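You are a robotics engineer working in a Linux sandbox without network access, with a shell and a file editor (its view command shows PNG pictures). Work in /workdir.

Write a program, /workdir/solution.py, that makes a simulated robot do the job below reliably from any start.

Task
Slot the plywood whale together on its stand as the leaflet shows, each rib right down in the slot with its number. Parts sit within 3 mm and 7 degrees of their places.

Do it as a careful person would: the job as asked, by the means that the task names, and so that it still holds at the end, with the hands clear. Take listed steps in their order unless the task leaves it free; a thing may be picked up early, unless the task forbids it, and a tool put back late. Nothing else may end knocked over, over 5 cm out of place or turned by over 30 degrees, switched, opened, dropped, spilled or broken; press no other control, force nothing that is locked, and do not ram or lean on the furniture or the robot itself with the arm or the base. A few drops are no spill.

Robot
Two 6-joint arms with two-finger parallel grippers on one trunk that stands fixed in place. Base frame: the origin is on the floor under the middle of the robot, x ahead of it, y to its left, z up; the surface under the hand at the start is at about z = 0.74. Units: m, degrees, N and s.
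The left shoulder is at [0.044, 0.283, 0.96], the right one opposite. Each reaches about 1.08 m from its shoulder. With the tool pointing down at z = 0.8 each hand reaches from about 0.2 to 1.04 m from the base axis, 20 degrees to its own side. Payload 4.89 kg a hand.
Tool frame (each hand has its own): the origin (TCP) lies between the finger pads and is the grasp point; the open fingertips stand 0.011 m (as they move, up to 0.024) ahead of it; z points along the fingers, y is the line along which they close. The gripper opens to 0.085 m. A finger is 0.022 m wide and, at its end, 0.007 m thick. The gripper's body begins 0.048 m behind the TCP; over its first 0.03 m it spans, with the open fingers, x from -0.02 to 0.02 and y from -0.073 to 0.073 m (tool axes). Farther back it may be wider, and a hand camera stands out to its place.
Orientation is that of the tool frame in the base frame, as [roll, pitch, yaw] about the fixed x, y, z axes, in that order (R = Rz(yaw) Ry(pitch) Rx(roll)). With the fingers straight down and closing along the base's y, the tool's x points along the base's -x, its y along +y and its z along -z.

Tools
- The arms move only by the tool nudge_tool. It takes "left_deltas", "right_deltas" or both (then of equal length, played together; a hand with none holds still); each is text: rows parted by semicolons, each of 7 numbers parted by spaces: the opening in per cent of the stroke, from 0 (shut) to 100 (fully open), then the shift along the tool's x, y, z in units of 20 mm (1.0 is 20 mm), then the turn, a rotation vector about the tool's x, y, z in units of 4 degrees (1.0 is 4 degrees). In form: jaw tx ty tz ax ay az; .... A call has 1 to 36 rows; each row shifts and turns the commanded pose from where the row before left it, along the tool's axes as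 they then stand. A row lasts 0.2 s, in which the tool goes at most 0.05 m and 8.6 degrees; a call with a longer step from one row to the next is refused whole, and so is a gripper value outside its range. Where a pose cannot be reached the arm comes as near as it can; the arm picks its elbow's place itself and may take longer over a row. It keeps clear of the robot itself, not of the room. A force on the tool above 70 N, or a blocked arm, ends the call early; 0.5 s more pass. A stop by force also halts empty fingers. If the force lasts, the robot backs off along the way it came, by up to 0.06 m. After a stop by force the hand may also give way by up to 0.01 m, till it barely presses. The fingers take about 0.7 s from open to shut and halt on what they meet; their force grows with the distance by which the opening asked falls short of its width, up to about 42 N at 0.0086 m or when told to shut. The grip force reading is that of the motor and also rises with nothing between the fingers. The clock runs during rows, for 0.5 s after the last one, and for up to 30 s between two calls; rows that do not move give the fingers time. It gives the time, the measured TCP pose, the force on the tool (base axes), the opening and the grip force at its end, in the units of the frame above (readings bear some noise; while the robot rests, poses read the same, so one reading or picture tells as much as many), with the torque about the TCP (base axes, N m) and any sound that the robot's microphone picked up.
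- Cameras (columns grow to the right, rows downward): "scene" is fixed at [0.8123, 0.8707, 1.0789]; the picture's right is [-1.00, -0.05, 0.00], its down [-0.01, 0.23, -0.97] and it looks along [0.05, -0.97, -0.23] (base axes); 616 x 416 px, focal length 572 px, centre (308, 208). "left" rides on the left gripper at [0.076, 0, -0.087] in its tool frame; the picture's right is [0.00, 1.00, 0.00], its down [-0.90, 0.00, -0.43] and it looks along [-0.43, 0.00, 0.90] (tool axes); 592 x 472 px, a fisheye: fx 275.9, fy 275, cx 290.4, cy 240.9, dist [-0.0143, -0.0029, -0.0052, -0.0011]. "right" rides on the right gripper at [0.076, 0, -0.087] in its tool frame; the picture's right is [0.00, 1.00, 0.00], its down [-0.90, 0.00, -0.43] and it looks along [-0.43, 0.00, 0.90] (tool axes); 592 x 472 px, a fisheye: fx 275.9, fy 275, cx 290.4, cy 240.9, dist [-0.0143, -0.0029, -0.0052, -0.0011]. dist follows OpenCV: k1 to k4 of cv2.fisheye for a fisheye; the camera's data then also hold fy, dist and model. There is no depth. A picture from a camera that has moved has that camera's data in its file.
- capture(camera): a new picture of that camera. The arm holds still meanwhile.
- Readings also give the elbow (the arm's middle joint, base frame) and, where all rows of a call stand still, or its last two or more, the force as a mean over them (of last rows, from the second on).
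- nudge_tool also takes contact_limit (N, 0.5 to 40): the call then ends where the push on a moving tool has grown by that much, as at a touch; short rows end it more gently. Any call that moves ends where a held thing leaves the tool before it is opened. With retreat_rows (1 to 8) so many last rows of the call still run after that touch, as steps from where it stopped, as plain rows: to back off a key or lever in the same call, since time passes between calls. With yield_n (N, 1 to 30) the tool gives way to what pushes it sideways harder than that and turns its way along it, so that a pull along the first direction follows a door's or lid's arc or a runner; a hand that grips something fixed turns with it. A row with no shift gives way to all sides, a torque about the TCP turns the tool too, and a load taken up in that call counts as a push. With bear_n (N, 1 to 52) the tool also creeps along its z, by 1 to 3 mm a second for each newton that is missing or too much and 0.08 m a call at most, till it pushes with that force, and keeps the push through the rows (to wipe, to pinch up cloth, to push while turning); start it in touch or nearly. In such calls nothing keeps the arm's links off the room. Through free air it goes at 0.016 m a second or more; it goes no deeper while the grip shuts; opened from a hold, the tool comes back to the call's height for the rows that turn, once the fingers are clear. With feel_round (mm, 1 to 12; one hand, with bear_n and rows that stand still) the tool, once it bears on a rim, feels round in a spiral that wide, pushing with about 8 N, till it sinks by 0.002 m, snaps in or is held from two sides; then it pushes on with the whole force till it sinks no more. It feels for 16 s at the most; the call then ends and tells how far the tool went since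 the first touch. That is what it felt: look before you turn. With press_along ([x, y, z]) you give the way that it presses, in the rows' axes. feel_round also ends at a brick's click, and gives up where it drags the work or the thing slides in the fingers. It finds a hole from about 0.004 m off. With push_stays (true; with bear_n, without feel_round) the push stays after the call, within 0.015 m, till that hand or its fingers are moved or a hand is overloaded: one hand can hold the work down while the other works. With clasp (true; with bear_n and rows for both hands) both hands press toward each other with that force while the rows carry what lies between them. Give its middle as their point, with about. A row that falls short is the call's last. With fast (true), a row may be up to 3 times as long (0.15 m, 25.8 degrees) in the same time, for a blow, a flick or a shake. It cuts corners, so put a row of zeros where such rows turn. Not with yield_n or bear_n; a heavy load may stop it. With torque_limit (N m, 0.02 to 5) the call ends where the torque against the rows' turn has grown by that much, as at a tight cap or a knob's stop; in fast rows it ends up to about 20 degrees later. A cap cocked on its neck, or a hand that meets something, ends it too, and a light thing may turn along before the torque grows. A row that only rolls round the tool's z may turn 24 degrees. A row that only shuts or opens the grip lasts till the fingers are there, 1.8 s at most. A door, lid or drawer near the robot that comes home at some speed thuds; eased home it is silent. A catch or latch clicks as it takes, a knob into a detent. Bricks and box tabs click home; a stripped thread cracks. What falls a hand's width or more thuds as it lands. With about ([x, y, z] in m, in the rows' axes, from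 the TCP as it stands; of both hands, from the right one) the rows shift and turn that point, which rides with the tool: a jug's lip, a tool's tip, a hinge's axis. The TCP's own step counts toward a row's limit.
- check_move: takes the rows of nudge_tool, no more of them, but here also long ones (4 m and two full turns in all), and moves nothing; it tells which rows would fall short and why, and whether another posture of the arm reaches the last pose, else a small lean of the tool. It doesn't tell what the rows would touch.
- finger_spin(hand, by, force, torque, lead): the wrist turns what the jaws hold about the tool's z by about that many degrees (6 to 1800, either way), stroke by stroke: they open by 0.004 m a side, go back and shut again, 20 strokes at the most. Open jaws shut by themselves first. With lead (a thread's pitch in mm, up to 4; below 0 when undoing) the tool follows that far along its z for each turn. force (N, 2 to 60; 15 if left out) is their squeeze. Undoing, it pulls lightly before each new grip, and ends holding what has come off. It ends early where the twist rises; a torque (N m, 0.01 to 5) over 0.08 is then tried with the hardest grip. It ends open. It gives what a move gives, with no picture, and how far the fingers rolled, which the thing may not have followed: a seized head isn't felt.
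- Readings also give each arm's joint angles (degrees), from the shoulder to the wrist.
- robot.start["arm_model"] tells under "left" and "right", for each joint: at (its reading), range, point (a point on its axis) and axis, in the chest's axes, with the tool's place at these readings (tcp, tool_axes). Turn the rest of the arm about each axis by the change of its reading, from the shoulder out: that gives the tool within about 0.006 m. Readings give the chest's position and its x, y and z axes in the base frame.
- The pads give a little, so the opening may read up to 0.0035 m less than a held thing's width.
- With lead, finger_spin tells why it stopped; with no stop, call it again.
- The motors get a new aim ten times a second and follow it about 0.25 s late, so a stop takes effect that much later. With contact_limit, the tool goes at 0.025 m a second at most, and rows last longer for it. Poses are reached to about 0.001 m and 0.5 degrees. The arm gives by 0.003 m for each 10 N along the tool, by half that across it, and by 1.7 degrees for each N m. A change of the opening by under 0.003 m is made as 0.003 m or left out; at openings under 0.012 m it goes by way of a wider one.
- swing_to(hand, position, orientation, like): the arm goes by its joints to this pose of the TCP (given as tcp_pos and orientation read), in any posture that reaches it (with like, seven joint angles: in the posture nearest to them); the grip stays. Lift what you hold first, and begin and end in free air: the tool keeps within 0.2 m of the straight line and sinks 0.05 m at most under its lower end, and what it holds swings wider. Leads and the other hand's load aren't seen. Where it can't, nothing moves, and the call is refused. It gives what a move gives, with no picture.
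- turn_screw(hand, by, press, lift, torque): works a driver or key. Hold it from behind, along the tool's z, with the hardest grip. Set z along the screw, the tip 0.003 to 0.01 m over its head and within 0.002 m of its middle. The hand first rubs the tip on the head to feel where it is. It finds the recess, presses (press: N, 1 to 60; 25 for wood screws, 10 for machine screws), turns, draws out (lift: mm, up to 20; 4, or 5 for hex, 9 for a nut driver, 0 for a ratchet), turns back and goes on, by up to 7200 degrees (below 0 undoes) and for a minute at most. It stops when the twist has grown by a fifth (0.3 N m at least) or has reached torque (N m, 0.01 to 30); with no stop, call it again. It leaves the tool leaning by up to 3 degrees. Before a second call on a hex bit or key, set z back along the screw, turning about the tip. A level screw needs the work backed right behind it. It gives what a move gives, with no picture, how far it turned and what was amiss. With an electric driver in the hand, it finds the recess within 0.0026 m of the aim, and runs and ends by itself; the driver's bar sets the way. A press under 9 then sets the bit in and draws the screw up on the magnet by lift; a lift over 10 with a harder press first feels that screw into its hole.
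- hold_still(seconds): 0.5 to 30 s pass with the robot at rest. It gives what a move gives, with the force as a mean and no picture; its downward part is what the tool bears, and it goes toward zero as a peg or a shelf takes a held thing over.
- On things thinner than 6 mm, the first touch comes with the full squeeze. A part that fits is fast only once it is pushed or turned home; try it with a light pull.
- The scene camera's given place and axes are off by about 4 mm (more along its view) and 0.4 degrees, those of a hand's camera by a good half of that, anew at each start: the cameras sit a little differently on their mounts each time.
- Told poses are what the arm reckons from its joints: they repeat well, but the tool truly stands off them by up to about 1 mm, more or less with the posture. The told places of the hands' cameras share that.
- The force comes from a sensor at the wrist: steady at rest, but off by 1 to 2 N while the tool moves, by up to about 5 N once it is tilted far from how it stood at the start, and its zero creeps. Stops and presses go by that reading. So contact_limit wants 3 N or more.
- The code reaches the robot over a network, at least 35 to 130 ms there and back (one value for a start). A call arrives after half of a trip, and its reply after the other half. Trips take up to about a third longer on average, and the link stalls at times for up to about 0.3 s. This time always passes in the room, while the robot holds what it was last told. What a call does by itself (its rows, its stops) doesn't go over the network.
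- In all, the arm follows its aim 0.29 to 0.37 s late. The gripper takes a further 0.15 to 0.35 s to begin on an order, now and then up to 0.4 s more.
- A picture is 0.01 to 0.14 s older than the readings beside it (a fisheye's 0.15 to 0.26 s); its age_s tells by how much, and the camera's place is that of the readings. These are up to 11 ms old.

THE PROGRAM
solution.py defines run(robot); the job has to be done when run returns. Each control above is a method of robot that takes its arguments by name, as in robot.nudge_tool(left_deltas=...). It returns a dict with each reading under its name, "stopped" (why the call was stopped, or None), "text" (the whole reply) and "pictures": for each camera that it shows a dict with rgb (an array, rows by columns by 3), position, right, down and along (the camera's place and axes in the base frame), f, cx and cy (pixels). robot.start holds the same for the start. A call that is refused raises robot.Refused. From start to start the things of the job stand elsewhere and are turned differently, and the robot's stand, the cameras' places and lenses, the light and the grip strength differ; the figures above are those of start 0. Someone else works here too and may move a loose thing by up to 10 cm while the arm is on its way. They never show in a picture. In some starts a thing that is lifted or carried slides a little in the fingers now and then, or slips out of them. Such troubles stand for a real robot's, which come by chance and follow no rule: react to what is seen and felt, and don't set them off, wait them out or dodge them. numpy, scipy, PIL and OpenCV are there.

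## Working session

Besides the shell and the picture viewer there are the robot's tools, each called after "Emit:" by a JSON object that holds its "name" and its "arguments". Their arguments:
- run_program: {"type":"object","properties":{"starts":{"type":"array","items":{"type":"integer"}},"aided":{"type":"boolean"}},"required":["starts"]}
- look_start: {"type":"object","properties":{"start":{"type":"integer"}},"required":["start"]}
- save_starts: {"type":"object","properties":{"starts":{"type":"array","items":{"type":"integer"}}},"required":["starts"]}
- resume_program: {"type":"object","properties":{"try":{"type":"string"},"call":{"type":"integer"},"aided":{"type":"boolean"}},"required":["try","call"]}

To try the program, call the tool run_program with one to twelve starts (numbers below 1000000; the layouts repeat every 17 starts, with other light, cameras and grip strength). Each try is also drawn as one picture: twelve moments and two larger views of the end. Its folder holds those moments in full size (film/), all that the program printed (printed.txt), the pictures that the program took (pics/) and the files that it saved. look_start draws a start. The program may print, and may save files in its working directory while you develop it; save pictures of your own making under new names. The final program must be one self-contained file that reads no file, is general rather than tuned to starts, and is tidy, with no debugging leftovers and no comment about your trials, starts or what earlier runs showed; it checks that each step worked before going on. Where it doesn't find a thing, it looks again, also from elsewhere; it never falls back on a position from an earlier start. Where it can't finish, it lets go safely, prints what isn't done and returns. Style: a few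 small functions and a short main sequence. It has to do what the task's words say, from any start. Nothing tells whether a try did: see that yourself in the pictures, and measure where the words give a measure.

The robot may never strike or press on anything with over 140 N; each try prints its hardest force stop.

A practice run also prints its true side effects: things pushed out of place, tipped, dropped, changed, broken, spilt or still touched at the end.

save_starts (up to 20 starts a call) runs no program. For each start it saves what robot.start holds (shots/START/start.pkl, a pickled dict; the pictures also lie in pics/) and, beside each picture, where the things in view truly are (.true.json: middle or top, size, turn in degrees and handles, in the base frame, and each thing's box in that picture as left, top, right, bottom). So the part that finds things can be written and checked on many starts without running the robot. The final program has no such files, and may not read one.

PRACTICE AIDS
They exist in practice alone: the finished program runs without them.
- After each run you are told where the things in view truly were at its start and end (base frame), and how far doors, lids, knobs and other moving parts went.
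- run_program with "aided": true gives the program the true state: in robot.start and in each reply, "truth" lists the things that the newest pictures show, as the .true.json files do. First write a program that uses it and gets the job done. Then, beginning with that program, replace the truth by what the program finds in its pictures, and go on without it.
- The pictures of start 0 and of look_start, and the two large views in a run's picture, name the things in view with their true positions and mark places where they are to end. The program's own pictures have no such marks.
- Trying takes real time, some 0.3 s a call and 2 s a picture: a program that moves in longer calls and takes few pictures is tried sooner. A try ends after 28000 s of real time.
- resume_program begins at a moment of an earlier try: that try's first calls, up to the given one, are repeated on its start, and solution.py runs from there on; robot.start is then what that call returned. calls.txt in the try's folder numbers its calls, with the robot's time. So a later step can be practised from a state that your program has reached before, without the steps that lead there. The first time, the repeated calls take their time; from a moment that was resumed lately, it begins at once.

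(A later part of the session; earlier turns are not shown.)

```bash
cd /workdir; cat src/b_vision.py; cat src/c_arm.py
```

```text
# ---------------------------------------------------------------- fitting outlines to pictures

WIDE, FINE = (8, 6, 4, 3, 2, 2), (4, 3, 2, 2)


class View(Thing):
    """A fisheye picture, with the pose of its camera and the shapes of the hands at that moment."""

    def __init__(self, picture, tool, camera, hands):
        super().__init__("view", None, Thing("tool", local=tool), camera.local)
        self.picture, self.camera, self.hands = picture, camera, hands
        self.rgb = picture["rgb"].astype(np.float32)
        self.centre, self.focal = np.array([picture["cx"], picture["cy"]]), np.array([picture["f"], picture["fy"]])

    def project(self, points):
        own = apply(inv(self.pose), points)
        across = np.hypot(own[..., 0], own[..., 1]) + 1e-12
        angle = np.minimum(np.arctan2(across, own[..., 2]), 1.35)
        scale = angle * np.polyval([*self.picture["dist"][::-1], 1], angle ** 2) / across
        return own[..., :2] * scale[..., None] * self.focal + self.centre

    def shows(self, pixels):
        inside = (pixels > 5) & (pixels < np.array(self.rgb.shape[1::-1]) - 6)
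        return inside.all(-1) & (norm(pixels - self.centre, axis=-1) < 278)


def sample(image, pixels):
    """An image's values at pixel places; zero outside it."""
    flat = pixels.reshape(-1, 2).astype(np.float32)
    padded = np.resize(flat, (len(flat) // 1024 + 1, 1024, 2))
    values = cv2.remap(image, padded, None, cv2.INTER_LINEAR).reshape(-1, *image.shape[2:])
    return values[:len(flat)].reshape(*pixels.shape[:-1], *image.shape[2:])


def hidden(eye, points, shapes, slack):
    """Which points lie more than slack behind any of the shapes."""
    rays, reach = unit(points - eye), norm(points - eye, axis=1)
    covered = np.zeros(len(points), bool)
    for plate, pose in shapes:
        covered |= plate.hit(apply(inv(pose), eye), rays @ pose[:3, :3]) < reach - slack
    return covered


def seen_edges(view, thing, scene):
    """The thing's edge points that show: places, pixels, normals in the picture, and pixels per metre along those."""
    plate, pose, eye = thing.plate, thing.pose, view.pose[:3, 3]
    sight = unit(apply(inv(pose), eye) - plate.points)
    a, b = (sight * plate.face_a).sum(1), (sight * plate.face_b).sum(1)
    chosen = ((a * b < 0) | (plate.crease & (a > 0) & (b > 0))) & (abs((sight * plate.along).sum(1)) < 0.95)
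    points, along = apply(pose, plate.points[chosen]), plate.along[chosen] @ pose[:3, :3].T
    across = unit(np.cross(along, points - eye))
    across *= np.sign((across @ pose[:3, :3] * (plate.face_a + plate.face_b)[chosen]).sum(1))[:, None]
    pixels = view.project(points)
    others = view.hands + [other.shape for other in scene if other is not thing]
    margin = across * norm(points - eye, axis=1)[:, None] * 0.008
    good = view.shows(pixels) & ~hidden(eye, points + 0.5 * MM * across, [thing.shape] + others, 1.5 * MM)
    for side in (margin, -margin):
        good[good] = ~hidden(eye, (points + side)[good], others, 5 * MM)
    points, pixels, along, across = points[good], pixels[good], along[good], across[good]
    normals = unit(view.project(points + along * 1e-5) - pixels)[:, ::-1] * [1, -1]
    slopes = ((view.project(points[:, None] + np.eye(3) * 1e-5) - pixels[:, None]) * normals[:, None]).sum(2) / 1e-5
    outward = np.sign((slopes * across).sum(1))[:, None]
    return points, pixels, normals * outward, slopes * outward


def edge_offsets(view, pixels, normals, span):
    """For each edge point the likeliest edge within span: its offset in pixels and a weight for its strength."""
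    steps = np.arange(-span - 2, span + 2.1, 0.5)
    tangents = normals[:, ::-1] * [1, -1]
    spots = (pixels[:, None, None] + steps[:, None, None] * normals[:, None, None]
             + np.array([-1.5, 0, 1.5])[:, None] * tangents[:, None, None])
    strength = norm(gaussian_filter1d(sample(view.rgb, spots).mean(2), 1.6, axis=1, order=1), axis=2)
    before, here, after, steps = strength[:, 3:-5], strength[:, 4:-4], strength[:, 5:-3], steps[4:-4]
    score = here * ((here >= before) & (here > after)) * np.exp(-2 * (steps / span) ** 2)
    at = np.arange(len(score)), score.argmax(1)
    fine = 0.25 * (before[at] - after[at]) / np.minimum(before[at] - 2 * here[at] + after[at], -1e-6)
    return steps[at[1]] + fine.clip(-0.25, 0.25), (score[at] > 0) * here[at] ** 2 / (here[at] ** 2 + 4)


def levers(node, points, slopes):
    """Pixels by which edge points move for each mm and degree that the node is nudged."""
    axes = node.base.pose[:3, :3] if node.base else np.eye(3)
    return np.c_[slopes @ axes * MM, np.radians(np.cross(points - node.pose[:3, 3], slopes) @ axes)]


def fit(views, things, scene, freedoms, spans=WIDE):
    """Nudge groups of things and views, each within its spread, till the things' edges match the pictures."""
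    stiffness = np.diag(1 / np.square([spread for _, spread in freedoms]).ravel())
    total = np.zeros(len(stiffness))
    for span in spans:
        rows, misses, weights = [], [], []
        for view, thing in itertools.product(views, things):
            points, pixels, normals, slopes = seen_edges(view, thing, scene)
            miss, weight = edge_offsets(view, pixels, normals, span)
            row = np.zeros((len(points), len(freedoms), 6))
            for k, (nodes, _) in enumerate(freedoms):
                for node in nodes:
                    if node is view or thing.rides_on(node):
                        row[:, k] += levers(node, points, -slopes if node is view else slopes)
            rows.append(row.reshape(-1, len(total)))
            misses.append(miss)
            weights.append(weight)
        rows, misses, weights = map(np.concatenate, (rows, misses, weights))
        step = np.zeros(len(total))
        for _ in range(6):
            trust = 0.5 * weights / (1 + (4 * (misses - rows @ step) / span) ** 2) ** 2
            step = np.linalg.solve(rows.T * trust @ rows + stiffness, rows.T * trust @ misses - stiffness @ total)
        total += step
        for (nodes, _), share in zip(freedoms, step.reshape(-1, 6)):
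            for node in nodes:
                node.local = nudged(node.local, share)


def match(views, thing, scene):
    """The share of the thing's visible edge points that lie on an edge in the pictures."""
    hits = []
    for view in views:
        _, pixels, normals, _ = seen_edges(view, thing, scene)
        miss, weight = edge_offsets(view, pixels, normals, 3)
        hits.extend(weight * (abs(miss) < 1))
    return np.sum(hits) / max(len(hits), 25)


# ---------------------------------------------------------------- the arms

DOWN = turn(y=180)
MOUNT = shift(75.7, 0, -87.3) @ turn(y=-25.5) @ turn(z=90)
SIDEWAYS = turn(z=90) @ turn(x=90)
STROKE = 85.3


def tip_ahead(width):
    """How far the fingertips stand ahead of the TCP at this opening."""
    return 24 - 13 * (width / STROKE) ** 2.5


@functools.lru_cache(None)
def hand_plates(width):
    """The gripper at this opening, as (plate, pose in the tool frame)."""
    half, tip = width / 2, tip_ahead(width)
    finger = [(half + x, tip + z) for x, z in ((0, 0), (7, 0), (7, -6), (13, -6), (13, -38), (0, -38))]
    links = [(0, -45), (0.45 * half, -45), (half, tip - 38), (half + 14, tip - 36), (half + 31, tip - 44),
             (64 + half / 5, -62), (64 + half / 5, -92)]
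    return [(Plate(finger, 22), SIDEWAYS), (Plate([(-x, z) for x, z in finger], 22), SIDEWAYS),
            (Plate(mirrored(links), 38, spacing=4), SIDEWAYS),
            (Plate(box(-58, 40, -260, -80), 80, spacing=6), turn(x=90)),
            (Plate(box(40, 98, -125, -78), 50, spacing=6), turn(x=90))]


def hand_shapes(pose, width):
    return [(plate, pose @ local) for plate, local in hand_plates(round(width))]


def swing_and_yaw(pose):
    """The tool's lean from straight down as a rotation vector, and its yaw."""
    axis = np.cross([0, 0, -1], pose[:3, 2])
    swing = unit(axis) * np.degrees(np.arctan2(norm(axis), -pose[2, 2]))
    return np.r_[swing[:2], heading((turn(*-swing) @ pose @ DOWN)[:3, 0])]


def between(start, goal, stride=30.0):
    """Poses from start to goal, at most stride mm apart; the yaw never passes through the back."""
    a, b = (np.r_[pose[:3, 3] / MM, swing_and_yaw(pose)] for pose in (start, goal))
    count = int(np.ceil(max(norm((b - a)[:3]) / stride, norm((b - a)[3:]) / min(stride / 4, 7), 1e-6)))
    return [shift(*c[:3]) @ turn(*c[3:5]) @ turn(z=c[5]) @ DOWN for c in np.linspace(a, b, count + 1)[1:]]


class Arm(Thing):
    """One arm. Its pose is the measured TCP, and aim is the commanded one."""

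    def __init__(self, robot, side):
        super().__init__(side)
        self.robot, self.sign = robot, 1 if side == "left" else -1
        self.shoulder = np.array(robot.start["chest position"]) + [0.06, 0.42 * self.sign, 0]
        self.camera = Thing("camera", None, self, MOUNT)
        self.read(robot.start)
        self.aim, self.jaw, self.other = self.pose, STROKE, None

    def read(self, reply):
        self.local = shift(*np.divide(reply[self.name + "_tcp_pos"], MM))
        self.local[:3, :3] = Rotation.from_euler("xyz", reply[self.name + "_orientation"], degrees=True).as_matrix()
        self.force, self.width = np.array(reply[self.name + "_wrist_force"]), reply[self.name + "_width"] / MM

    def spare_reach(self, poses):
        """How many mm the arm could stretch beyond each pose; below zero if it cannot take the pose."""
        across, ahead = poses[..., :3, 1], poses[..., :3, 2]
        wrist = poses[..., :3, 3] - 0.242 * ahead - self.shoulder
        aside = np.arcsin(0.134 / np.maximum(norm(wrist[..., :2], axis=-1), 0.2))
        azimuth = np.arctan2(wrist[..., 1], wrist[..., 0]) + self.sign * aside
        normal = np.stack([-np.sin(azimuth), np.cos(azimuth), 0 * azimuth], -1)
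        link = unit(np.cross(ahead, normal))
        stretch = norm(np.cross(wrist - 0.1 * link, normal), axis=-1)
        awkward = ((across * np.cross(link, ahead)).sum(-1) < -0.94) | (abs((ahead * normal).sum(-1)) > 0.96)
        return np.where(awkward | (stretch < 0.25), -1000, (0.817 - stretch) / MM)

    def move(self, *goals, stride=30.0, rest=0, **options):
        """Go straight through the goals. Tells why the arm stopped early, if it did."""
        rows = []
        for goal in goals:
            if rows and near(self.aim, goal, 0.01, 0.01):
                continue
            rows += [np.zeros(6)] * (2 if rows else 0)
            for pose in between(self.aim, goal, stride):
                rows.append(offset(self.aim, pose) / [20, 20, 20, 4, 4, 4])
                self.aim = pose
        rows += [np.zeros(6)] * rest
        for first in range(0, len(rows), 36):
            text = "; ".join(" ".join(f"{value:.5f}" for value in (100 * self.jaw / STROKE, *row))
                             for row in rows[first:first + 36])
            reply = self.robot.nudge_tool(**{self.name + "_deltas": text}, **options)
            self.read(reply)
            if reply["stopped"] or not near(self.aim, self.pose, 8 + norm(self.force), 8):
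                self.aim = self.pose
                return reply["stopped"] or "fell short"
        return None

    def set_jaw(self, width):
        self.jaw = width
        self.move(rest=1)

    def look(self):
        picture = self.robot.capture(camera=self.name)["pictures"][self.name]
        axes, tool = np.array([picture["right"], picture["down"], picture["along"]]).T, self.pose.copy()
        tool[:3, :3] = Rotation.from_matrix(axes @ MOUNT[:3, :3].T).as_matrix()
        hands = [shape for arm in (self, self.other) for shape in hand_shapes(arm.pose, arm.width)]
        return View(picture, tool, self.camera, hands)

    def looking_at(self, point, azimuth, elevation, distance):
        """The tool pose from which the camera sees the point well clear of the fingers."""
        line = shift(*np.divide(point, MM)) @ turn(z=azimuth) @ turn(y=elevation)
        return line @ shift(x=-distance) @ turn(y=75) @ turn(z=90) @ inv(MOUNT)
```

```bash
cd /workdir; cat src/d_bench.py; cat src/e_find.py
```

```text
# ---------------------------------------------------------------- the bench: what is where, and the ways between

BERTH = 20


class Bench:
    """The two arms and all the things. A thing whose pose is not known is left out of the scene."""

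    def __init__(self, robot):
        self.arms = self.left, self.right = Arm(robot, "left"), Arm(robot, "right")
        self.left.other, self.right.other = self.right, self.left
        self.slack = OF_MOUNT
        sockets = [box(x - 3.2, x + 3.2, -12.25, 12.25) for x in (-POST_AT, POST_AT)]
        self.stand = Thing("stand", Plate(stand_outline(), 24, sockets, True, 3), colour="walnut", rest=shift(z=12))
        self.racks = [Thing("rack", Plate(grooved(95, GROOVES), 200, [], True, 4), colour="grey",
                            rest=shift(z=6) @ turn(x=90)) for _ in range(2)]
        self.holder = Thing("holder", Plate(grooved(19, [0]), 160, [], True, 4), rest=shift(z=6) @ turn(x=90))
        self.cradle = Thing("cradle", Plate(CRADLE, 38, [], True, 3), rest=turn(x=90))
        self.posts = [Thing(f"post {k}", Plate(POST)) for k in (1, 2)]
        self.ribs = [Thing(f"rib {k}", Plate(rib_outline(*size))) for k, size in enumerate(RIB_SIZES, 1)]
        self.spine, self.spout = Thing("spine", Plate(SPINE)), Thing("spout", Plate(SPOUT), colour="blue")
        self.fluke = Thing("fluke", Plate(FLUKE, 6, [box(-3.15, 3.15, -9.15, 9.15)], True))
        self.spine.put(self.holder, turn(y=-90) @ shift(61, 26.2) @ turn(z=-3.5), IN_HOLDER)
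        self.fluke.put(self.cradle, turn(x=-90) @ shift(0, -9.5, 17), IN_CRADLE)
        self.parts = [*self.posts, self.spine, *self.ribs, self.spout, self.fluke]
        self.sockets = [Thing("seat", None, self.stand, shift(x, 0, 13) @ SIDEWAYS) for x in (-POST_AT, POST_AT)]
        self.spine.seat = Thing("seat", None, self.stand, shift(0, 0, 12 + NOTCH_HEIGHT) @ turn(x=90))
        for part, (x, end, _, _) in zip([self.spout, *self.ribs], SLOTS):
            part.seat = Thing("seat", None, self.spine, shift(x, end) @ turn(y=90))
        self.fluke.seat = Thing("seat", None, self.spine, shift(*TENON_AT) @ shift(y=3) @ inv(SIDEWAYS))

    @property
    def scene(self):
        things = [self.stand, *self.racks, self.holder, self.cradle, *self.parts]
        return [thing for thing in things if thing.known]

    def supports(self, part):
        """What the part is slotted into."""
        return [self.stand] if part in self.posts else self.posts if part is self.spine else [self.spine]

    def load(self, arm):
        return next((part for part in self.parts if part.base is arm), None)

    def room(self, arm, pose):
        """The least distance in mm from the hand at this pose, and from what it holds, to anything else."""
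        moving = hand_shapes(pose, arm.width if self.load(arm) else arm.jaw)
        moving += [(part.plate, pose @ part.local) for part in self.scene if part.base is arm]
        fixed = [thing.shape for thing in self.scene if thing.base is not arm]
        return clearance(moving, fixed + hand_shapes(arm.other.pose, arm.other.width))

    def is_free(self, arm, corners, need):
        poses = [pose for a, b in zip(corners, corners[1:]) for pose in between(a, b, 12)]
        return arm.spare_reach(np.array(poses)).min() > 0 and all(self.room(arm, pose) > need for pose in poses)

    def ways_out(self, arm, pose, height):
        """Free ways from a pose up to a height, with a step aside first if something hangs over it."""
        need = min(self.room(arm, pose) - 2, BERTH)
        inward = unit((arm.shoulder - pose[:3, 3])[:2])
        asides = [np.zeros(3), -50 * pose[:3, 2], *(turn(z=angle)[:3, 0] * 50 for angle in range(0, 360, 45))]
        for aside, back in itertools.product(asides, (0, 60, 140)):
            first = shift(*aside) @ pose
            top = shift(*inward * back, max(height - first[2, 3], 0) / MM) @ first
            if self.room(arm, top) > BERTH and self.is_free(arm, [pose, first, top], need):
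                yield [first, top]

    def route(self, arm, goal):
        """Corners of a way to the goal that the arm can follow without touching anything, or None."""
        if self.is_free(arm, [arm.aim, goal], BERTH):
            return [goal]
        for rise in (0, 0.04, 0.08, 0.14):
            height = max(arm.aim[2, 3], goal[2, 3]) + rise
            ends = [itertools.islice(self.ways_out(arm, pose, height), 2) for pose in (arm.aim, goal)]
            for out, down in itertools.product(*ends):
                if self.is_free(arm, [out[1], down[1]], BERTH):
                    return [*out, *down[::-1], goal]
        return None

    def travel(self, arm, goal):
        way = self.route(arm, goal)
        stopped = arm.move(*way, rest=1) if way else "no free way"
        if stopped:
            raise Trouble(f"the {arm.name} arm did not get there: {stopped}")

    def park(self, arm):
        home = shift(480, 430 * arm.sign, 1040) @ DOWN
        if not near(arm.aim, home, 5, 5):
            self.travel(arm, home)

    def view_of(self, arm, point, azimuth, elevation, distance):
        """A picture of the point from about this direction and distance."""
        for further, higher, aside in itertools.product((0, 40, 90), (0, 12, -12), (0, 15, -15, 35, -35)):
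            pose = arm.looking_at(point, azimuth + aside, elevation + higher, distance + further)
            if arm.spare_reach(pose) > 10 and self.room(arm, pose) > BERTH + 5 and self.route(arm, pose):
                self.travel(arm, pose)
                return arm.look()
        raise Trouble(f"the {arm.name} hand has no place to look from")

    def track(self, views, things, spans=WIDE):
        """Bring the things, and what they stand on, up to date with new pictures."""
        loose = [thing for thing in self.scene if any(other.rides_on(thing) for other in things)]
        freedoms = [([thing], thing.play) for thing in loose] + [([view], OF_VIEW) for view in views]
        fit(views, loose, self.scene, freedoms, spans)

    def calibrate(self, views):
        """Find how the cameras sit on their mounts, from pictures of the same things from several sides."""
        mounts = [([arm.camera, *(view for view in views if view.camera is arm.camera)], OF_MOUNT) for arm in self.arms]
        fit(views, self.scene, self.scene, [([thing], thing.play) for thing in self.scene] + mounts)
        self.slack = OF_VIEW


# ---------------------------------------------------------------- finding things by colour

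# Log colours against the table top's: brightness, red over green, blue over green.
COLOURS = {"table": (0, 0, 0), "walnut": (-0.32, 0.05, 0.1), "grey": (-0.5, -0.16, 0.26), "ply": (0.2, -0.1, 0.05),
           "lit": (0.5, -0.16, 0.13), "blue": (-0.2, -0.6, 0.6), "pale": (0.45, -0.2, 0.31), "black": (-1.4, -0.25, 0.4)}
COLOUR_SPREAD = (0.22, 0.035, 0.06)
FAIR, GOOD = 0.55, 0.72
OVERVIEWS = [[(0.78, 0.3, 0, 58, 380), (0.97, 0.25, -5, 55, 360), (0.86, 0, -30, 50, 380)],
             [(0.8, 0.35, -25, 42, 340), (0.95, 0.3, 0, 75, 380), (0.85, 0.15, 20, 45, 360)]]
CELL = 5 * MM
GRID = np.mgrid[0.4:1.35:CELL, -0.8:0.8:CELL, 0:1].reshape(3, 190, 320).transpose(1, 2, 0)


@functools.lru_cache(16)
def colour_shares(view):
    """For each colour, a picture of how likely each pixel has it."""
    red, green, blue = np.log(cv2.GaussianBlur(view.rgb, (0, 0), 0.8) + 8).transpose(2, 0, 1)
    tints = np.dstack([green, red - green, blue - green])
    pixels = view.project(GRID[40:130:2, 70:250:2] + [0, 0, TABLE])
    top = sample(tints, pixels[view.shows(pixels)])
    warmth = top[:, 1] - top[:, 2]
    tints -= np.median(top[warmth >= np.percentile(warmth, 40)], axis=0)
    misfit = np.square((tints[:, :, None] - list(COLOURS.values())) / COLOUR_SPREAD).sum(3)
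    odds = np.exp((misfit.min(2, keepdims=True) - misfit) / 2).astype(np.float32)
    return {colour: odds[..., k] / odds.sum(2) for k, colour in enumerate(COLOURS)}


def evidence(views, colour, points):
    """In what share of the pictures the points have this colour. The black of the fingers has no vote."""
    votes, voters = np.zeros(points.shape[:-1]), 0.3
    for view in views:
        pixels, shares = view.project(points), colour_shares(view)
        votes += view.shows(pixels) * sum(sample(shares[name], pixels) for name in colour.split())
        voters += view.shows(pixels) * (1 - sample(shares["black"], pixels))
    return np.float32(votes / voters)


@functools.lru_cache(None)
def probes(plate):
    """Points in the plate's middle plane, with weights: above zero inside it, below zero just outside."""
    step = max(plate.radius / 14, 3 * MM)
    axes = [np.arange(low - 3 * step, high + 3 * step, step) for low, high in zip(plate.low, plate.high)]
    thin = np.argmin(plate.high - plate.low)
    axes[thin] = plate.centre[[thin]]
    points = np.array(list(itertools.product(*axes)))
    depth = plate.distance(points) / step
    inside, outside = depth < 0, (depth > 0.6) & (depth < 2.5)
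    return points[inside | outside], (inside / inside.sum() - outside / outside.sum())[inside | outside]


def likely_places(views, thing, rest, yaws, area):
    """Scores and poses, the best first, at which the thing's colour shows in its shape if it lies as in rest."""
    points, weights = probes(thing.plate)
    points, (rows, columns, _) = apply(rest, points), GRID.shape
    levels = np.round(points[:, 2], 2)
    maps = {level: np.pad(evidence(views, thing.colour, GRID + [0, 0, points[levels == level, 2].mean()]), 80)
            for level in set(levels)}
    scores = np.zeros((len(yaws), rows, columns), np.float32)
    for score, yaw in zip(scores, yaws):
        cells = np.round(apply(turn(z=yaw), points) / CELL).astype(int) + 80
        for level, weight, (i, j, _) in zip(levels, weights.tolist(), cells):
            score += weight * maps[level][i:i + rows, j:j + columns]
    scores *= area
    while True:
        k, i, j = np.unravel_index(scores.argmax(), scores.shape)
        yield scores[k, i, j], shift(*GRID[i, j] / MM) @ turn(z=yaws[k]) @ rest
        scores[abs(np.subtract(yaws, yaws[k])) < 15, max(i - 10, 0):i + 11, max(j - 10, 0):j + 11] = 0


def try_places(bench, views, thing, cue, places, spans):
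    """Fit the thing from each (base, local pose, play) on, and keep the one at which the cue matches best."""
    best, found = FAIR, (thing.base, thing.local, thing.play)
    for place in places:
        thing.put(*place)
        trial = [copy.copy(view) for view in views]
        fit(trial, [cue], bench.scene, [([thing], thing.play)] + [([view], bench.slack) for view in trial], spans)
        quality = match(trial, cue, bench.scene)
        if quality > best:
            best, found = quality, (thing.base, thing.local, thing.play)
        if best > GOOD:
            break
    thing.put(*found)
    return best > FAIR


def find_on_table(bench, views, thing, yaws):
    """Search the table top for the thing. A holder is known by the part that it holds."""
    cue = next((part for part in bench.parts if part.base is thing and thing in (bench.holder, bench.cradle)), thing)
    carried = cue.local if cue is not thing else np.eye(4)
    area = np.ones(GRID.shape[:2])
    for other in bench.scene:
        if other is not thing and other.name == thing.name:
            area *= norm(GRID[..., :2] - other.middle[:2], axis=2) > 0.15
    places = likely_places(views, cue, shift(z=TABLE / MM) @ thing.rest @ carried, yaws, area)
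    poses = [pose @ inv(carried) for score, pose in itertools.islice(places, 5) if score > 0.15]
    poses += [shift(*aside) @ pose for pose in poses[:2] for aside in ((6, 0), (-6, 0), (0, 6), (0, -6))]
    return try_places(bench, views, thing, cue, [(None, pose, ON_TABLE) for pose in poses], (12, 8, 6, 4, 3, 2))


def find_in_racks(bench, views, part):
    """Search the free stretches of the racks' grooves for the part."""
    points, weights = probes(part.plate)
    shown = points[:, 1] - part.plate.low[1] > 16 * MM
    weights = np.where(weights > 0, 1 / (weights[shown] > 0).sum(), -1 / (weights[shown] < 0).sum())[shown]
    options = []
    for rack, x in itertools.product([rack for rack in bench.racks if rack.known], GROOVES):
        sights = [rack.middle - view.pose[:3, 3] for view in views]
        facing = [view for view, sight in zip(views, sights) if abs(unit(sight) @ rack.pose[:3, 0]) > norm(sight)]
        places = [shift(x, -part.plate.low[1] / MM, z) @ turn(y=-90) for z in range(-90, 91, 5)]
        spots = np.array([apply(rack.pose @ place, points[shown]) for place in places])
        scores = evidence(facing, part.colour, spots) @ weights
        others = [(other.plate, other.local) for other in bench.parts if other.base is rack and other is not part]
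        options += [(score, rack, place) for score, place in zip(scores, places)
                    if score > 0.03 and gap([(part.plate, place)], others) > 0]
    places = [(rack, place, IN_GROOVE) for _, rack, place in sorted(options, key=lambda option: -option[0])[:40]]
    return try_places(bench, views, part, part, places, (5, 4, 3, 2))


def look_round(bench, spots):
    """Pictures of these (x, y, azimuth, elevation, distance) by the left hand, and mirrored by the right."""
    views = []
    for arm in bench.arms:
        bench.park(arm.other)
        views += [bench.view_of(arm, (x, y * arm.sign, TABLE + 0.02), azimuth * arm.sign, elevation, distance)
                  for x, y, azimuth, elevation, distance in spots]
    return views


def survey(bench):
    """Find everything, looking again from elsewhere while something is missing."""
    views = []
    for spots in OVERVIEWS:
        views += look_round(bench, spots)
        for thing in (bench.holder, bench.cradle, bench.stand):
            if not thing.known:
                find_on_table(bench, views, thing, range(-180, 0 if thing is bench.stand else 180, 6))
        if not bench.stand.known:
            continue
        for arm in bench.arms[::-1]:
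            bench.park(arm.other)
            views += [bench.view_of(arm, bench.stand.middle, azimuth * arm.sign, elevation, 250)
                      for azimuth, elevation in ((-80, 45), (0, 75), (30, 40))]
        bench.calibrate(views)
        for rack in bench.racks:
            if not rack.known:
                find_on_table(bench, views, rack, range(-90, 90, 6))
        for part in sorted(bench.parts, key=lambda part: -part.plate.radius):
            if part.local is None:
                find_in_racks(bench, views, part)
        if all(part.known for part in bench.parts):
            break
    if not bench.stand.known:
        raise Trouble("the stand is nowhere to be seen")
    bench.calibrate(views)
```

```bash
cd /workdir; cat src/f_grip.py; cat src/g_job.py
```

```text
# ---------------------------------------------------------------- choosing a grip

FLIP = turn(y=180)
LIFT, WIDER = 24, 22

# hold and take are the tool's poses on the part: once it is lifted, and as the fingers begin to close.
Grip = collections.namedtuple("Grip", "arm hold take width")


@functools.lru_cache(None)
def face_grips(plate):
    """Ways to hold an upright plate by its faces: merit, hold, take, width, and the middle of the contact."""
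    pad = np.array(list(itertools.product(range(-10, 11, 2), [0], range(-13, 24, 2)))) * MM
    rim, grips = plate.points * [1, 1, 0] / MM, []
    balance = (np.argwhere(plate.field < 0).mean(0)[::-1] * plate.CELL + plate.corner)[0]
    for tilt in range(-60, 61, 10):
        slant = turn(z=tilt) @ turn(x=90)
        across, _, deep = (rim @ slant[:3, :3]).T
        for aside in np.arange(across.min() - 3, across.max() + 3, 2 + plate.radius // 0.04):
            first = deep[abs(across - aside) < 11].min()
            for depth in (11, 14, 17, 20, 24, 28, 34):
                hold = slant @ shift(aside, 0, first + depth - 24)
                spots = apply(hold, pad)
                spots = spots[plate.flat_distance(spots) < 0]
                if len(spots) > 18:
                    lever = abs(spots[:, 0].mean() - balance) / plate.radius
                    grips.append((2 * np.log(len(spots)) - abs(tilt) / 25 - 4 * lever, hold, hold, 6, spots.mean(0)))
    return grips


def edge_grip(plate, corner, yaw, tilt, lean):
    """Merit, hold and width of a grip on a lying plate's edges, or None if the plate would slip out.

    The corner is a point on the line along which the lowest corners of the fingers close.
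    """
    tips = shift(*corner) @ turn(z=yaw) @ turn(x=lean) @ turn(y=tilt) @ DOWN @ shift(11 * np.sign(tilt))
    points = apply(inv(tips), plate.points) / MM
    covered = (abs(points[:, 0]) < 11) & (points[:, 2] < 0)
    if not covered.any():
        return None
    (across, span, _), facing = points[covered].T, plate.face_b[covered] @ tips[:3, 1]
    a, b, width = span < span.min() + 0.8, span > span.max() - 0.8, np.ptp(span)
    overlap = min(across[a].max() - across[b].min(), across[b].max() - across[a].min())
    if overlap < 0 or min(-facing[a].min(), facing[b].max()) < 0.85 or width > STROKE - 3:
        return None
    return min(overlap, 8) / 4, tips @ shift(0, span.min() + width / 2, -tip_ahead(width)), width


@functools.lru_cache(None)
def fluke_grips(plate):
    """Ways to hold the fluke between its leading edge and its notch; the slanted ones let the arm reach further.

    Where the near finger would come down on a rail of the cradle, the far one first draws the fluke toward it.
    """
    grips = []
    for yaw, tilt, lean in itertools.product(range(-30, 31, 5), range(-50, 51, 10), range(0, 13, 3)):
        for aside, depth in itertools.product(range(-9, 10, 3), (2.5, 5, 7.5)):
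            if grip := edge_grip(plate, [0, 20.5, -depth] + turn(z=yaw)[:3, 0] * aside, yaw, tilt, lean):
                merit, hold, width = grip
                merit += np.log(depth) - abs(yaw) / 20 - abs(tilt) / 25 - lean / 6
                drawn = shift(*turn(z=yaw)[:3, 1] * (-7 if abs(yaw) > 15 else 0))
                grips.append((merit, hold, drawn @ hold, width, np.zeros(3)))
    return grips


def ends(bench, part):
    """The poses in which the part is right: most parts may face either way."""
    seat = part.seat.pose
    return [seat] if part in (bench.spine, bench.fluke) else [seat, seat @ FLIP]


def entry_height(bench, part):
    """How many mm over its seat the part first comes clear of what it is slotted into."""
    under = [thing.shape for thing in bench.supports(part)]
    return next(mm for mm in range(8, 150) if gap([(part.plate, shift(z=mm) @ part.seat.pose)], under) > 1) - 1


def reachable_grips(bench, part):
    """Grips with which an arm can both take and seat the part, the best first, each with the pose it ends in.

    To reach further the hand may lean; an upright part then swings between the fingers as it leaves its groove.
    """
    flat = part is bench.fluke
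    merits, holds, starts, widths, contacts = map(np.array, zip(*(fluke_grips if flat else face_grips)(part.plate)))
    leans = [0] if flat else [0, 3, -3, 6, -6, 9, -9, 12, -12, 15, -15]
    takes = np.array([turn(x=lean) @ starts for lean in leans])
    takes[..., :3, 3] += [contacts - apply(turn(x=lean), contacts) for lean in leans]
    hover, options = shift(z=entry_height(bench, part) + 10), []
    for arm, roll, end in itertools.product(bench.arms, (np.eye(4), turn(z=180)), ends(bench, part)):
        taken, seated = part.pose @ takes @ roll, end @ holds @ roll
        spare = np.minimum(arm.spare_reach(shift(z=LIFT / 2) @ taken), arm.spare_reach(hover @ seated))
        across = max(0, -arm.sign * part.pose[1, 3])
        value = merits - np.abs(leans)[:, None] / 6 + np.sqrt(spare.clip(0, 30)) / 2 - 15 * across
        camera_behind = seated[:, 1, 1] > (-0.6 if part is bench.spine else 0.4)
        value[(spare < 3) | ~camera_behind] = -np.inf
        options += [(value[k, n], Grip(arm, holds[n] @ roll, takes[k, n] @ roll, widths[n]), end)
                    for n, k in enumerate(value.argmax(0)) if value[k, n] > -np.inf]
    return [(grip, end) for _, grip, end in sorted(options, key=lambda option: -option[0])]


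def clear_at(bench, part, pose, width, least):
    """If the hand can come to this pose along its fingers, and keep this far from all but the part."""
    others = [thing.shape for thing in bench.scene if thing is not part]
    return all(clearance(hand_shapes(pose @ shift(z=-mm), width), others) > least for mm in (0, 20, 45))


def choose_grip(bench, part):
    least = 1.8
    for grip, end in reachable_grips(bench, part):
        taken, opening = part.pose @ grip.take, min(grip.width + WIDER, STROKE)
        if (clear_at(bench, part, end @ grip.hold, grip.width + 7, least)
                and clear_at(bench, part, taken, opening, least) and clear_at(bench, part, taken, grip.width, least)
                and clear_at(bench, part, shift(z=LIFT) @ taken, grip.width, 5)):
            return grip
    raise Trouble("there is no grip within reach")


# ---------------------------------------------------------------- picking

SEEN = 0.45
FINGERTIPS = np.array([[0, 0, 20 * MM]])
SLIDES = [(x, 0, z, 0, angle, 0) for angle in (0, 10, -10, 20, -20) for x, z in ((0, 0), (7, 0), (-7, 0), (0, 7))][1:]


def steer(arm, goal, points=FINGERTIPS, tolerance=0.8):
    """Bring the tool to a pose, correcting till these points of the tool frame are there within tolerance mm."""
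    for _ in range(5):
        there, here = apply(goal, points), apply(arm.pose, points)
        twist = Rotation.from_matrix(goal[:3, :3] @ arm.pose[:3, :3].T).as_rotvec(degrees=True)
        if norm((there - here)[:, :2], axis=1).max() < tolerance * MM and near(arm.pose, goal, 1.5, 0.7):
            return
        twist *= abs(twist) > (0.35, 0.35, 0.15 if len(points) > 1 else 0.35)
        step = shift(*(there - here).mean(0) / MM) @ about(here.mean(0), turn(*twist))
        if arm.move(step @ arm.aim, stride=8, rest=1):
            raise Trouble(f"the {arm.name} hand was held up")


def confirm(bench, views, things, spans=WIDE, guesses=()):
    """Measure things anew. The first may have shifted by one of the guesses; if one has gone, nothing changes."""
    before, first = {thing: thing.local for thing in bench.scene}, things[0]
    bench.track(views, things, spans)
    if guesses and match(views, first, bench.scene) < GOOD:
        poses = [first.local, *(nudged(before[first], guess) for guess in guesses)]
        try_places(bench, views, first, first, [(first.base, pose, first.play) for pose in poses], spans)
    for thing in things:
        if match(views, thing, bench.scene) < SEEN:
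            for other, local in before.items():
                other.local = local
            raise Missing(f"the {thing.name} is not where it was")


def grasp(arm, pose, width):
    """Go in along the fingers and close them. Tells if they hold something of this width."""
    start = arm.aim
    arm.move(pose @ inv(arm.pose) @ start, stride=8, contact_limit=8)
    if near(arm.pose, pose, 4, 2):
        steer(arm, pose)
        opening = arm.jaw
        arm.set_jaw(0)
        if abs(arm.width - width) < 3.5:
            return True
        arm.set_jaw(opening)
    arm.move(start, stride=8)
    return False


def pick(bench, part):
    arm = bench.left if part.pose[1, 3] > 0 else bench.right
    bench.park(arm.other)
    facing = heading(part.pose[:3, 2] * np.sign(part.pose[0, 2])) if part is not bench.fluke else 0
    view = bench.view_of(arm, part.middle, facing, 50, 150 + 900 * part.plate.radius)
    confirm(bench, [view], [part])
    arm, hold, take, width = choose_grip(bench, part)
    bench.park(arm.other)
    arm.jaw = min(width + WIDER, STROKE)
    before = next(take @ shift(z=-mm) for mm in range(20, 120, 4)
                  if gap(hand_shapes(take @ shift(z=-mm), 0), [(part.plate, np.eye(4))]) > 15)
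    bench.travel(arm, part.pose @ before)
    close = arm.look()
    confirm(bench, [view, close], [part], FINE)
    if match([close], part, bench.scene) < SEEN:
        raise Missing("it has been moved")
    steer(arm, part.pose @ before)
    if not grasp(arm, part.pose @ take, width):
        raise Trouble("the fingers did not get hold of it")
    part.home = Thing("home", None, part.base, part.local)
    part.put(arm, inv(hold), IN_HAND)
    if arm.move(shift(z=LIFT) @ arm.aim, stride=6):
        raise Trouble("it did not come up")


# ---------------------------------------------------------------- slotting in

def seat_of(bench, part):
    """The part's seat, the way round that the part now is."""
    return min(ends(bench, part), key=lambda end: norm(offset(end, part.pose)[3:]))


def height_over(seat, part):
    return (part.pose[2, 3] - seat[2, 3]) / MM


def joints(bench, part):
    """The points of the part that meet its supports first."""
    if part is bench.spine:
        return np.array([[-POST_AT * MM, 0, 0], [POST_AT * MM, 0, 0]])
    return np.array([[0, 0 if part is bench.fluke else part.plate.low[1], 0]])


def safe_push(bench, part):
    """The force in N that the part may be pressed with: pressing beyond the posts would tip the whale."""
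    overhang = abs((inv(bench.stand.pose) @ part.seat.pose)[0, 3]) / MM - POST_AT
    return 250 / max(overhang, 10)


def watch(bench, arm, part):
    """A picture of the part's face and its seat."""
    own = -45 * arm.sign
    facing = (heading(part.seat.pose[:3, 1 if part is bench.fluke else 2]) - own + 90) % 180 - 90 + own
    point = part.seat.pose[:3, 3] + [0, 0, 0.03]
    return bench.view_of(arm, point, facing + np.clip(own - facing, -20, 20), 30, 200 + 600 * part.plate.radius)


def lower(arm, part, seat, height):
    """Lower the part by feel to this height over its seat. Tells if it got there."""
    while (start := height_over(seat, part)) > height + 0.8:
        arm.move(shift(z=height - start - 0.5) @ arm.aim, stride=2, contact_limit=5)
        if height_over(seat, part) > start - 0.7:
            return False
    return True


def feel_way_in(arm):
    arm.move(rest=3, bear_n=6, feel_round=3, press_along=(-arm.pose[2, :3]).tolist())
    arm.aim = arm.pose


def press(arm, depth, most):
    """Push down in short steps till the tool stops sinking about depth mm lower, then ease off."""
    slack, weight = arm.aim[2, 3] - arm.pose[2, 3], arm.force[2]
    bottom, last = arm.pose[2, 3] - depth * MM, np.inf
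    while arm.force[2] - weight < most:
        height = (arm.pose[2, 3] - bottom) / MM
        if height < -1 or height < 1.2 and last - height < 0.25:
            break
        last = height
        if arm.move(shift(z=-2.5) @ arm.aim, stride=2.5, rest=2):
            break
    arm.move(shift(z=(arm.pose[2, 3] + slack - arm.aim[2, 3]) / MM) @ arm.aim, stride=5)


@contextlib.contextmanager
def fingers_over(bench, arm, part, joint):
    """Hold the fingertips just over the top of the part at one of its joints; they straddle the fluke's tenon."""
    rim, middle = apply(part.pose, part.plate.points), apply(part.pose, joint)
    top = shift(*middle[:2] / MM, rim[norm((rim - middle)[:, :2], axis=1) < 9 * MM, 2].max() / MM + 4)
    arm.jaw = 24 if part is bench.fluke else 0
    poses = [top @ turn(z=heading(bench.stand.pose[:3, 0]) + yaw) @ DOWN @ shift(z=-tip_ahead(arm.jaw))
             for yaw in (0, 90, 180)]
    pose = next((pose for pose in poses if bench.room(arm, pose) > 1 and bench.route(arm, shift(z=45) @ pose)), None)
    if pose is None:
        raise Trouble(f"the {arm.name} hand cannot get at the {part.name}")
    bench.travel(arm, shift(z=45) @ pose)
    arm.move(pose, stride=10, rest=1)
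    try:
        yield
    finally:
        arm.move(shift(z=60) @ arm.aim, stride=10, rest=1)
        arm.aim, arm.jaw = arm.pose, STROKE


def insert(bench, arm, part):
    """Slot the part in from just over its seat, or else lift it clear again."""
    seat, entry = seat_of(bench, part), entry_height(bench, part)
    steer(arm, shift(z=entry + 2) @ seat @ inv(part.local), apply(part.local, joints(bench, part)), 0.45)
    if not lower(arm, part, seat, entry - 7) and part in (bench.fluke, *bench.posts):
        feel_way_in(arm)
    if height_over(seat, part) < entry - 6:
        lower(arm, part, seat, 4)
        press(arm, height_over(seat, part), safe_push(bench, part))
    if height_over(seat, part) > 2:
        arm.move(shift(z=entry + 8 - height_over(seat, part)) @ arm.aim, stride=4, rest=1)
        raise Trouble("it did not go in")


def release(arm, part, base):
    pose = part.pose
    arm.set_jaw(min(arm.width + 8, STROKE))
    part.put(base, inv(base.pose) @ pose, IN_SEAT)
    arm.move(arm.aim @ shift(z=-55), stride=10)
    arm.jaw = STROKE


def carry(bench, arm, part):
    """Bring the part over its seat, high enough to clear the whale if the arm reaches that."""
    end = min(ends(bench, part), key=lambda end: abs(swing_and_yaw(end @ inv(part.local))[2]))
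    top = max(apply(thing.pose, thing.plate.points)[:, 2].max() for thing in bench.scene if thing.rides_on(bench.stand))
    entry, clear = entry_height(bench, part), (top - apply(end, part.plate.points)[:, 2].min()) / MM + 10
    hovers = [shift(z=height) @ end @ inv(part.local) for height in np.linspace(max(clear, entry + 20), entry + 8, 5)]
    hover = next((hover for hover in hovers if arm.spare_reach(hover) > 5), hovers[-1])
    if bench.room(arm, arm.pose) < BERTH and norm((hover - arm.pose)[:2, 3]) < 15 * MM:
        steer(arm, hover, tolerance=3)
    else:
        bench.travel(arm, hover)


def place(bench, part):
    arm, things = part.base, [part, *bench.supports(part)]
    carry(bench, arm, part)
    confirm(bench, [watch(bench, arm.other, part), arm.look()], things, guesses=SLIDES)
    steer(arm, shift(z=entry_height(bench, part) + 5) @ seat_of(bench, part) @ inv(part.local), tolerance=3)
    confirm(bench, [arm.other.look(), arm.look()], things, FINE)
    with contextlib.ExitStack() as other_hand:
        if part is bench.fluke:
            other_hand.enter_context(fingers_over(bench, arm.other, bench.ribs[2], np.zeros(3)))
            arm.other.move(rest=5, bear_n=20, push_stays=True)
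        insert(bench, arm, part)
        release(arm, part, part.seat)
    return [watch(bench, arm.other, part) if part is bench.fluke else arm.other.look(), arm.look()]


def is_down(bench, views, part):
    """If the pictures show the part right down in its seat."""
    up = part.seat.pose[2, :3]
    confirm(bench, views, [part, *bench.supports(part)], guesses=[(*up * mm, 0, 0, 0) for mm in (6, 12, 20)])
    return near(part.pose, seat_of(bench, part), 2, 4)


def push_home(bench, part):
    arm = bench.left if part.pose[1, 3] > 0 else bench.right
    bench.park(arm.other)
    for joint in joints(bench, part):
        depth = (apply(part.pose, joint) - apply(seat_of(bench, part), joint))[2] / MM
        with fingers_over(bench, arm, part, joint):
            press(arm, depth + 4, safe_push(bench, part))


# ---------------------------------------------------------------- the job

def fit_in(bench, part):
    """Get one part right down in its seat, from wherever it is, and see that it is."""
    for _ in range(8):
        try:
            if not part.known:
                raise Missing("it is nowhere to be seen")
            if part.base not in (part.seat, *bench.arms):
                pick(bench, part)
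            views = place(bench, part) if part.base in bench.arms else [watch(bench, arm, part) for arm in bench.arms]
            if is_down(bench, views, part):
                return
            push_home(bench, part)
        except Trouble as trouble:
            print(f"{part.name}: {trouble}")
            if part.base in bench.arms:
                part.base.set_jaw(0)
                if part.base.width < 3:
                    part.put(None, None, ON_TABLE)
            if isinstance(trouble, Missing) or not part.known:
                survey(bench)
    raise Trouble(f"the {part.name} could not be fitted")


def run(robot):
    bench = Bench(robot)
    try:
        survey(bench)
        for post, socket in zip(sorted(bench.posts, key=lambda post: -post.pose[1, 3]), bench.sockets):
            post.seat = socket
        for part in bench.parts:
            fit_in(bench, part)
    except Trouble as trouble:
        print("stopped:", trouble)
    for arm in bench.arms:
        bench.park(arm)
```

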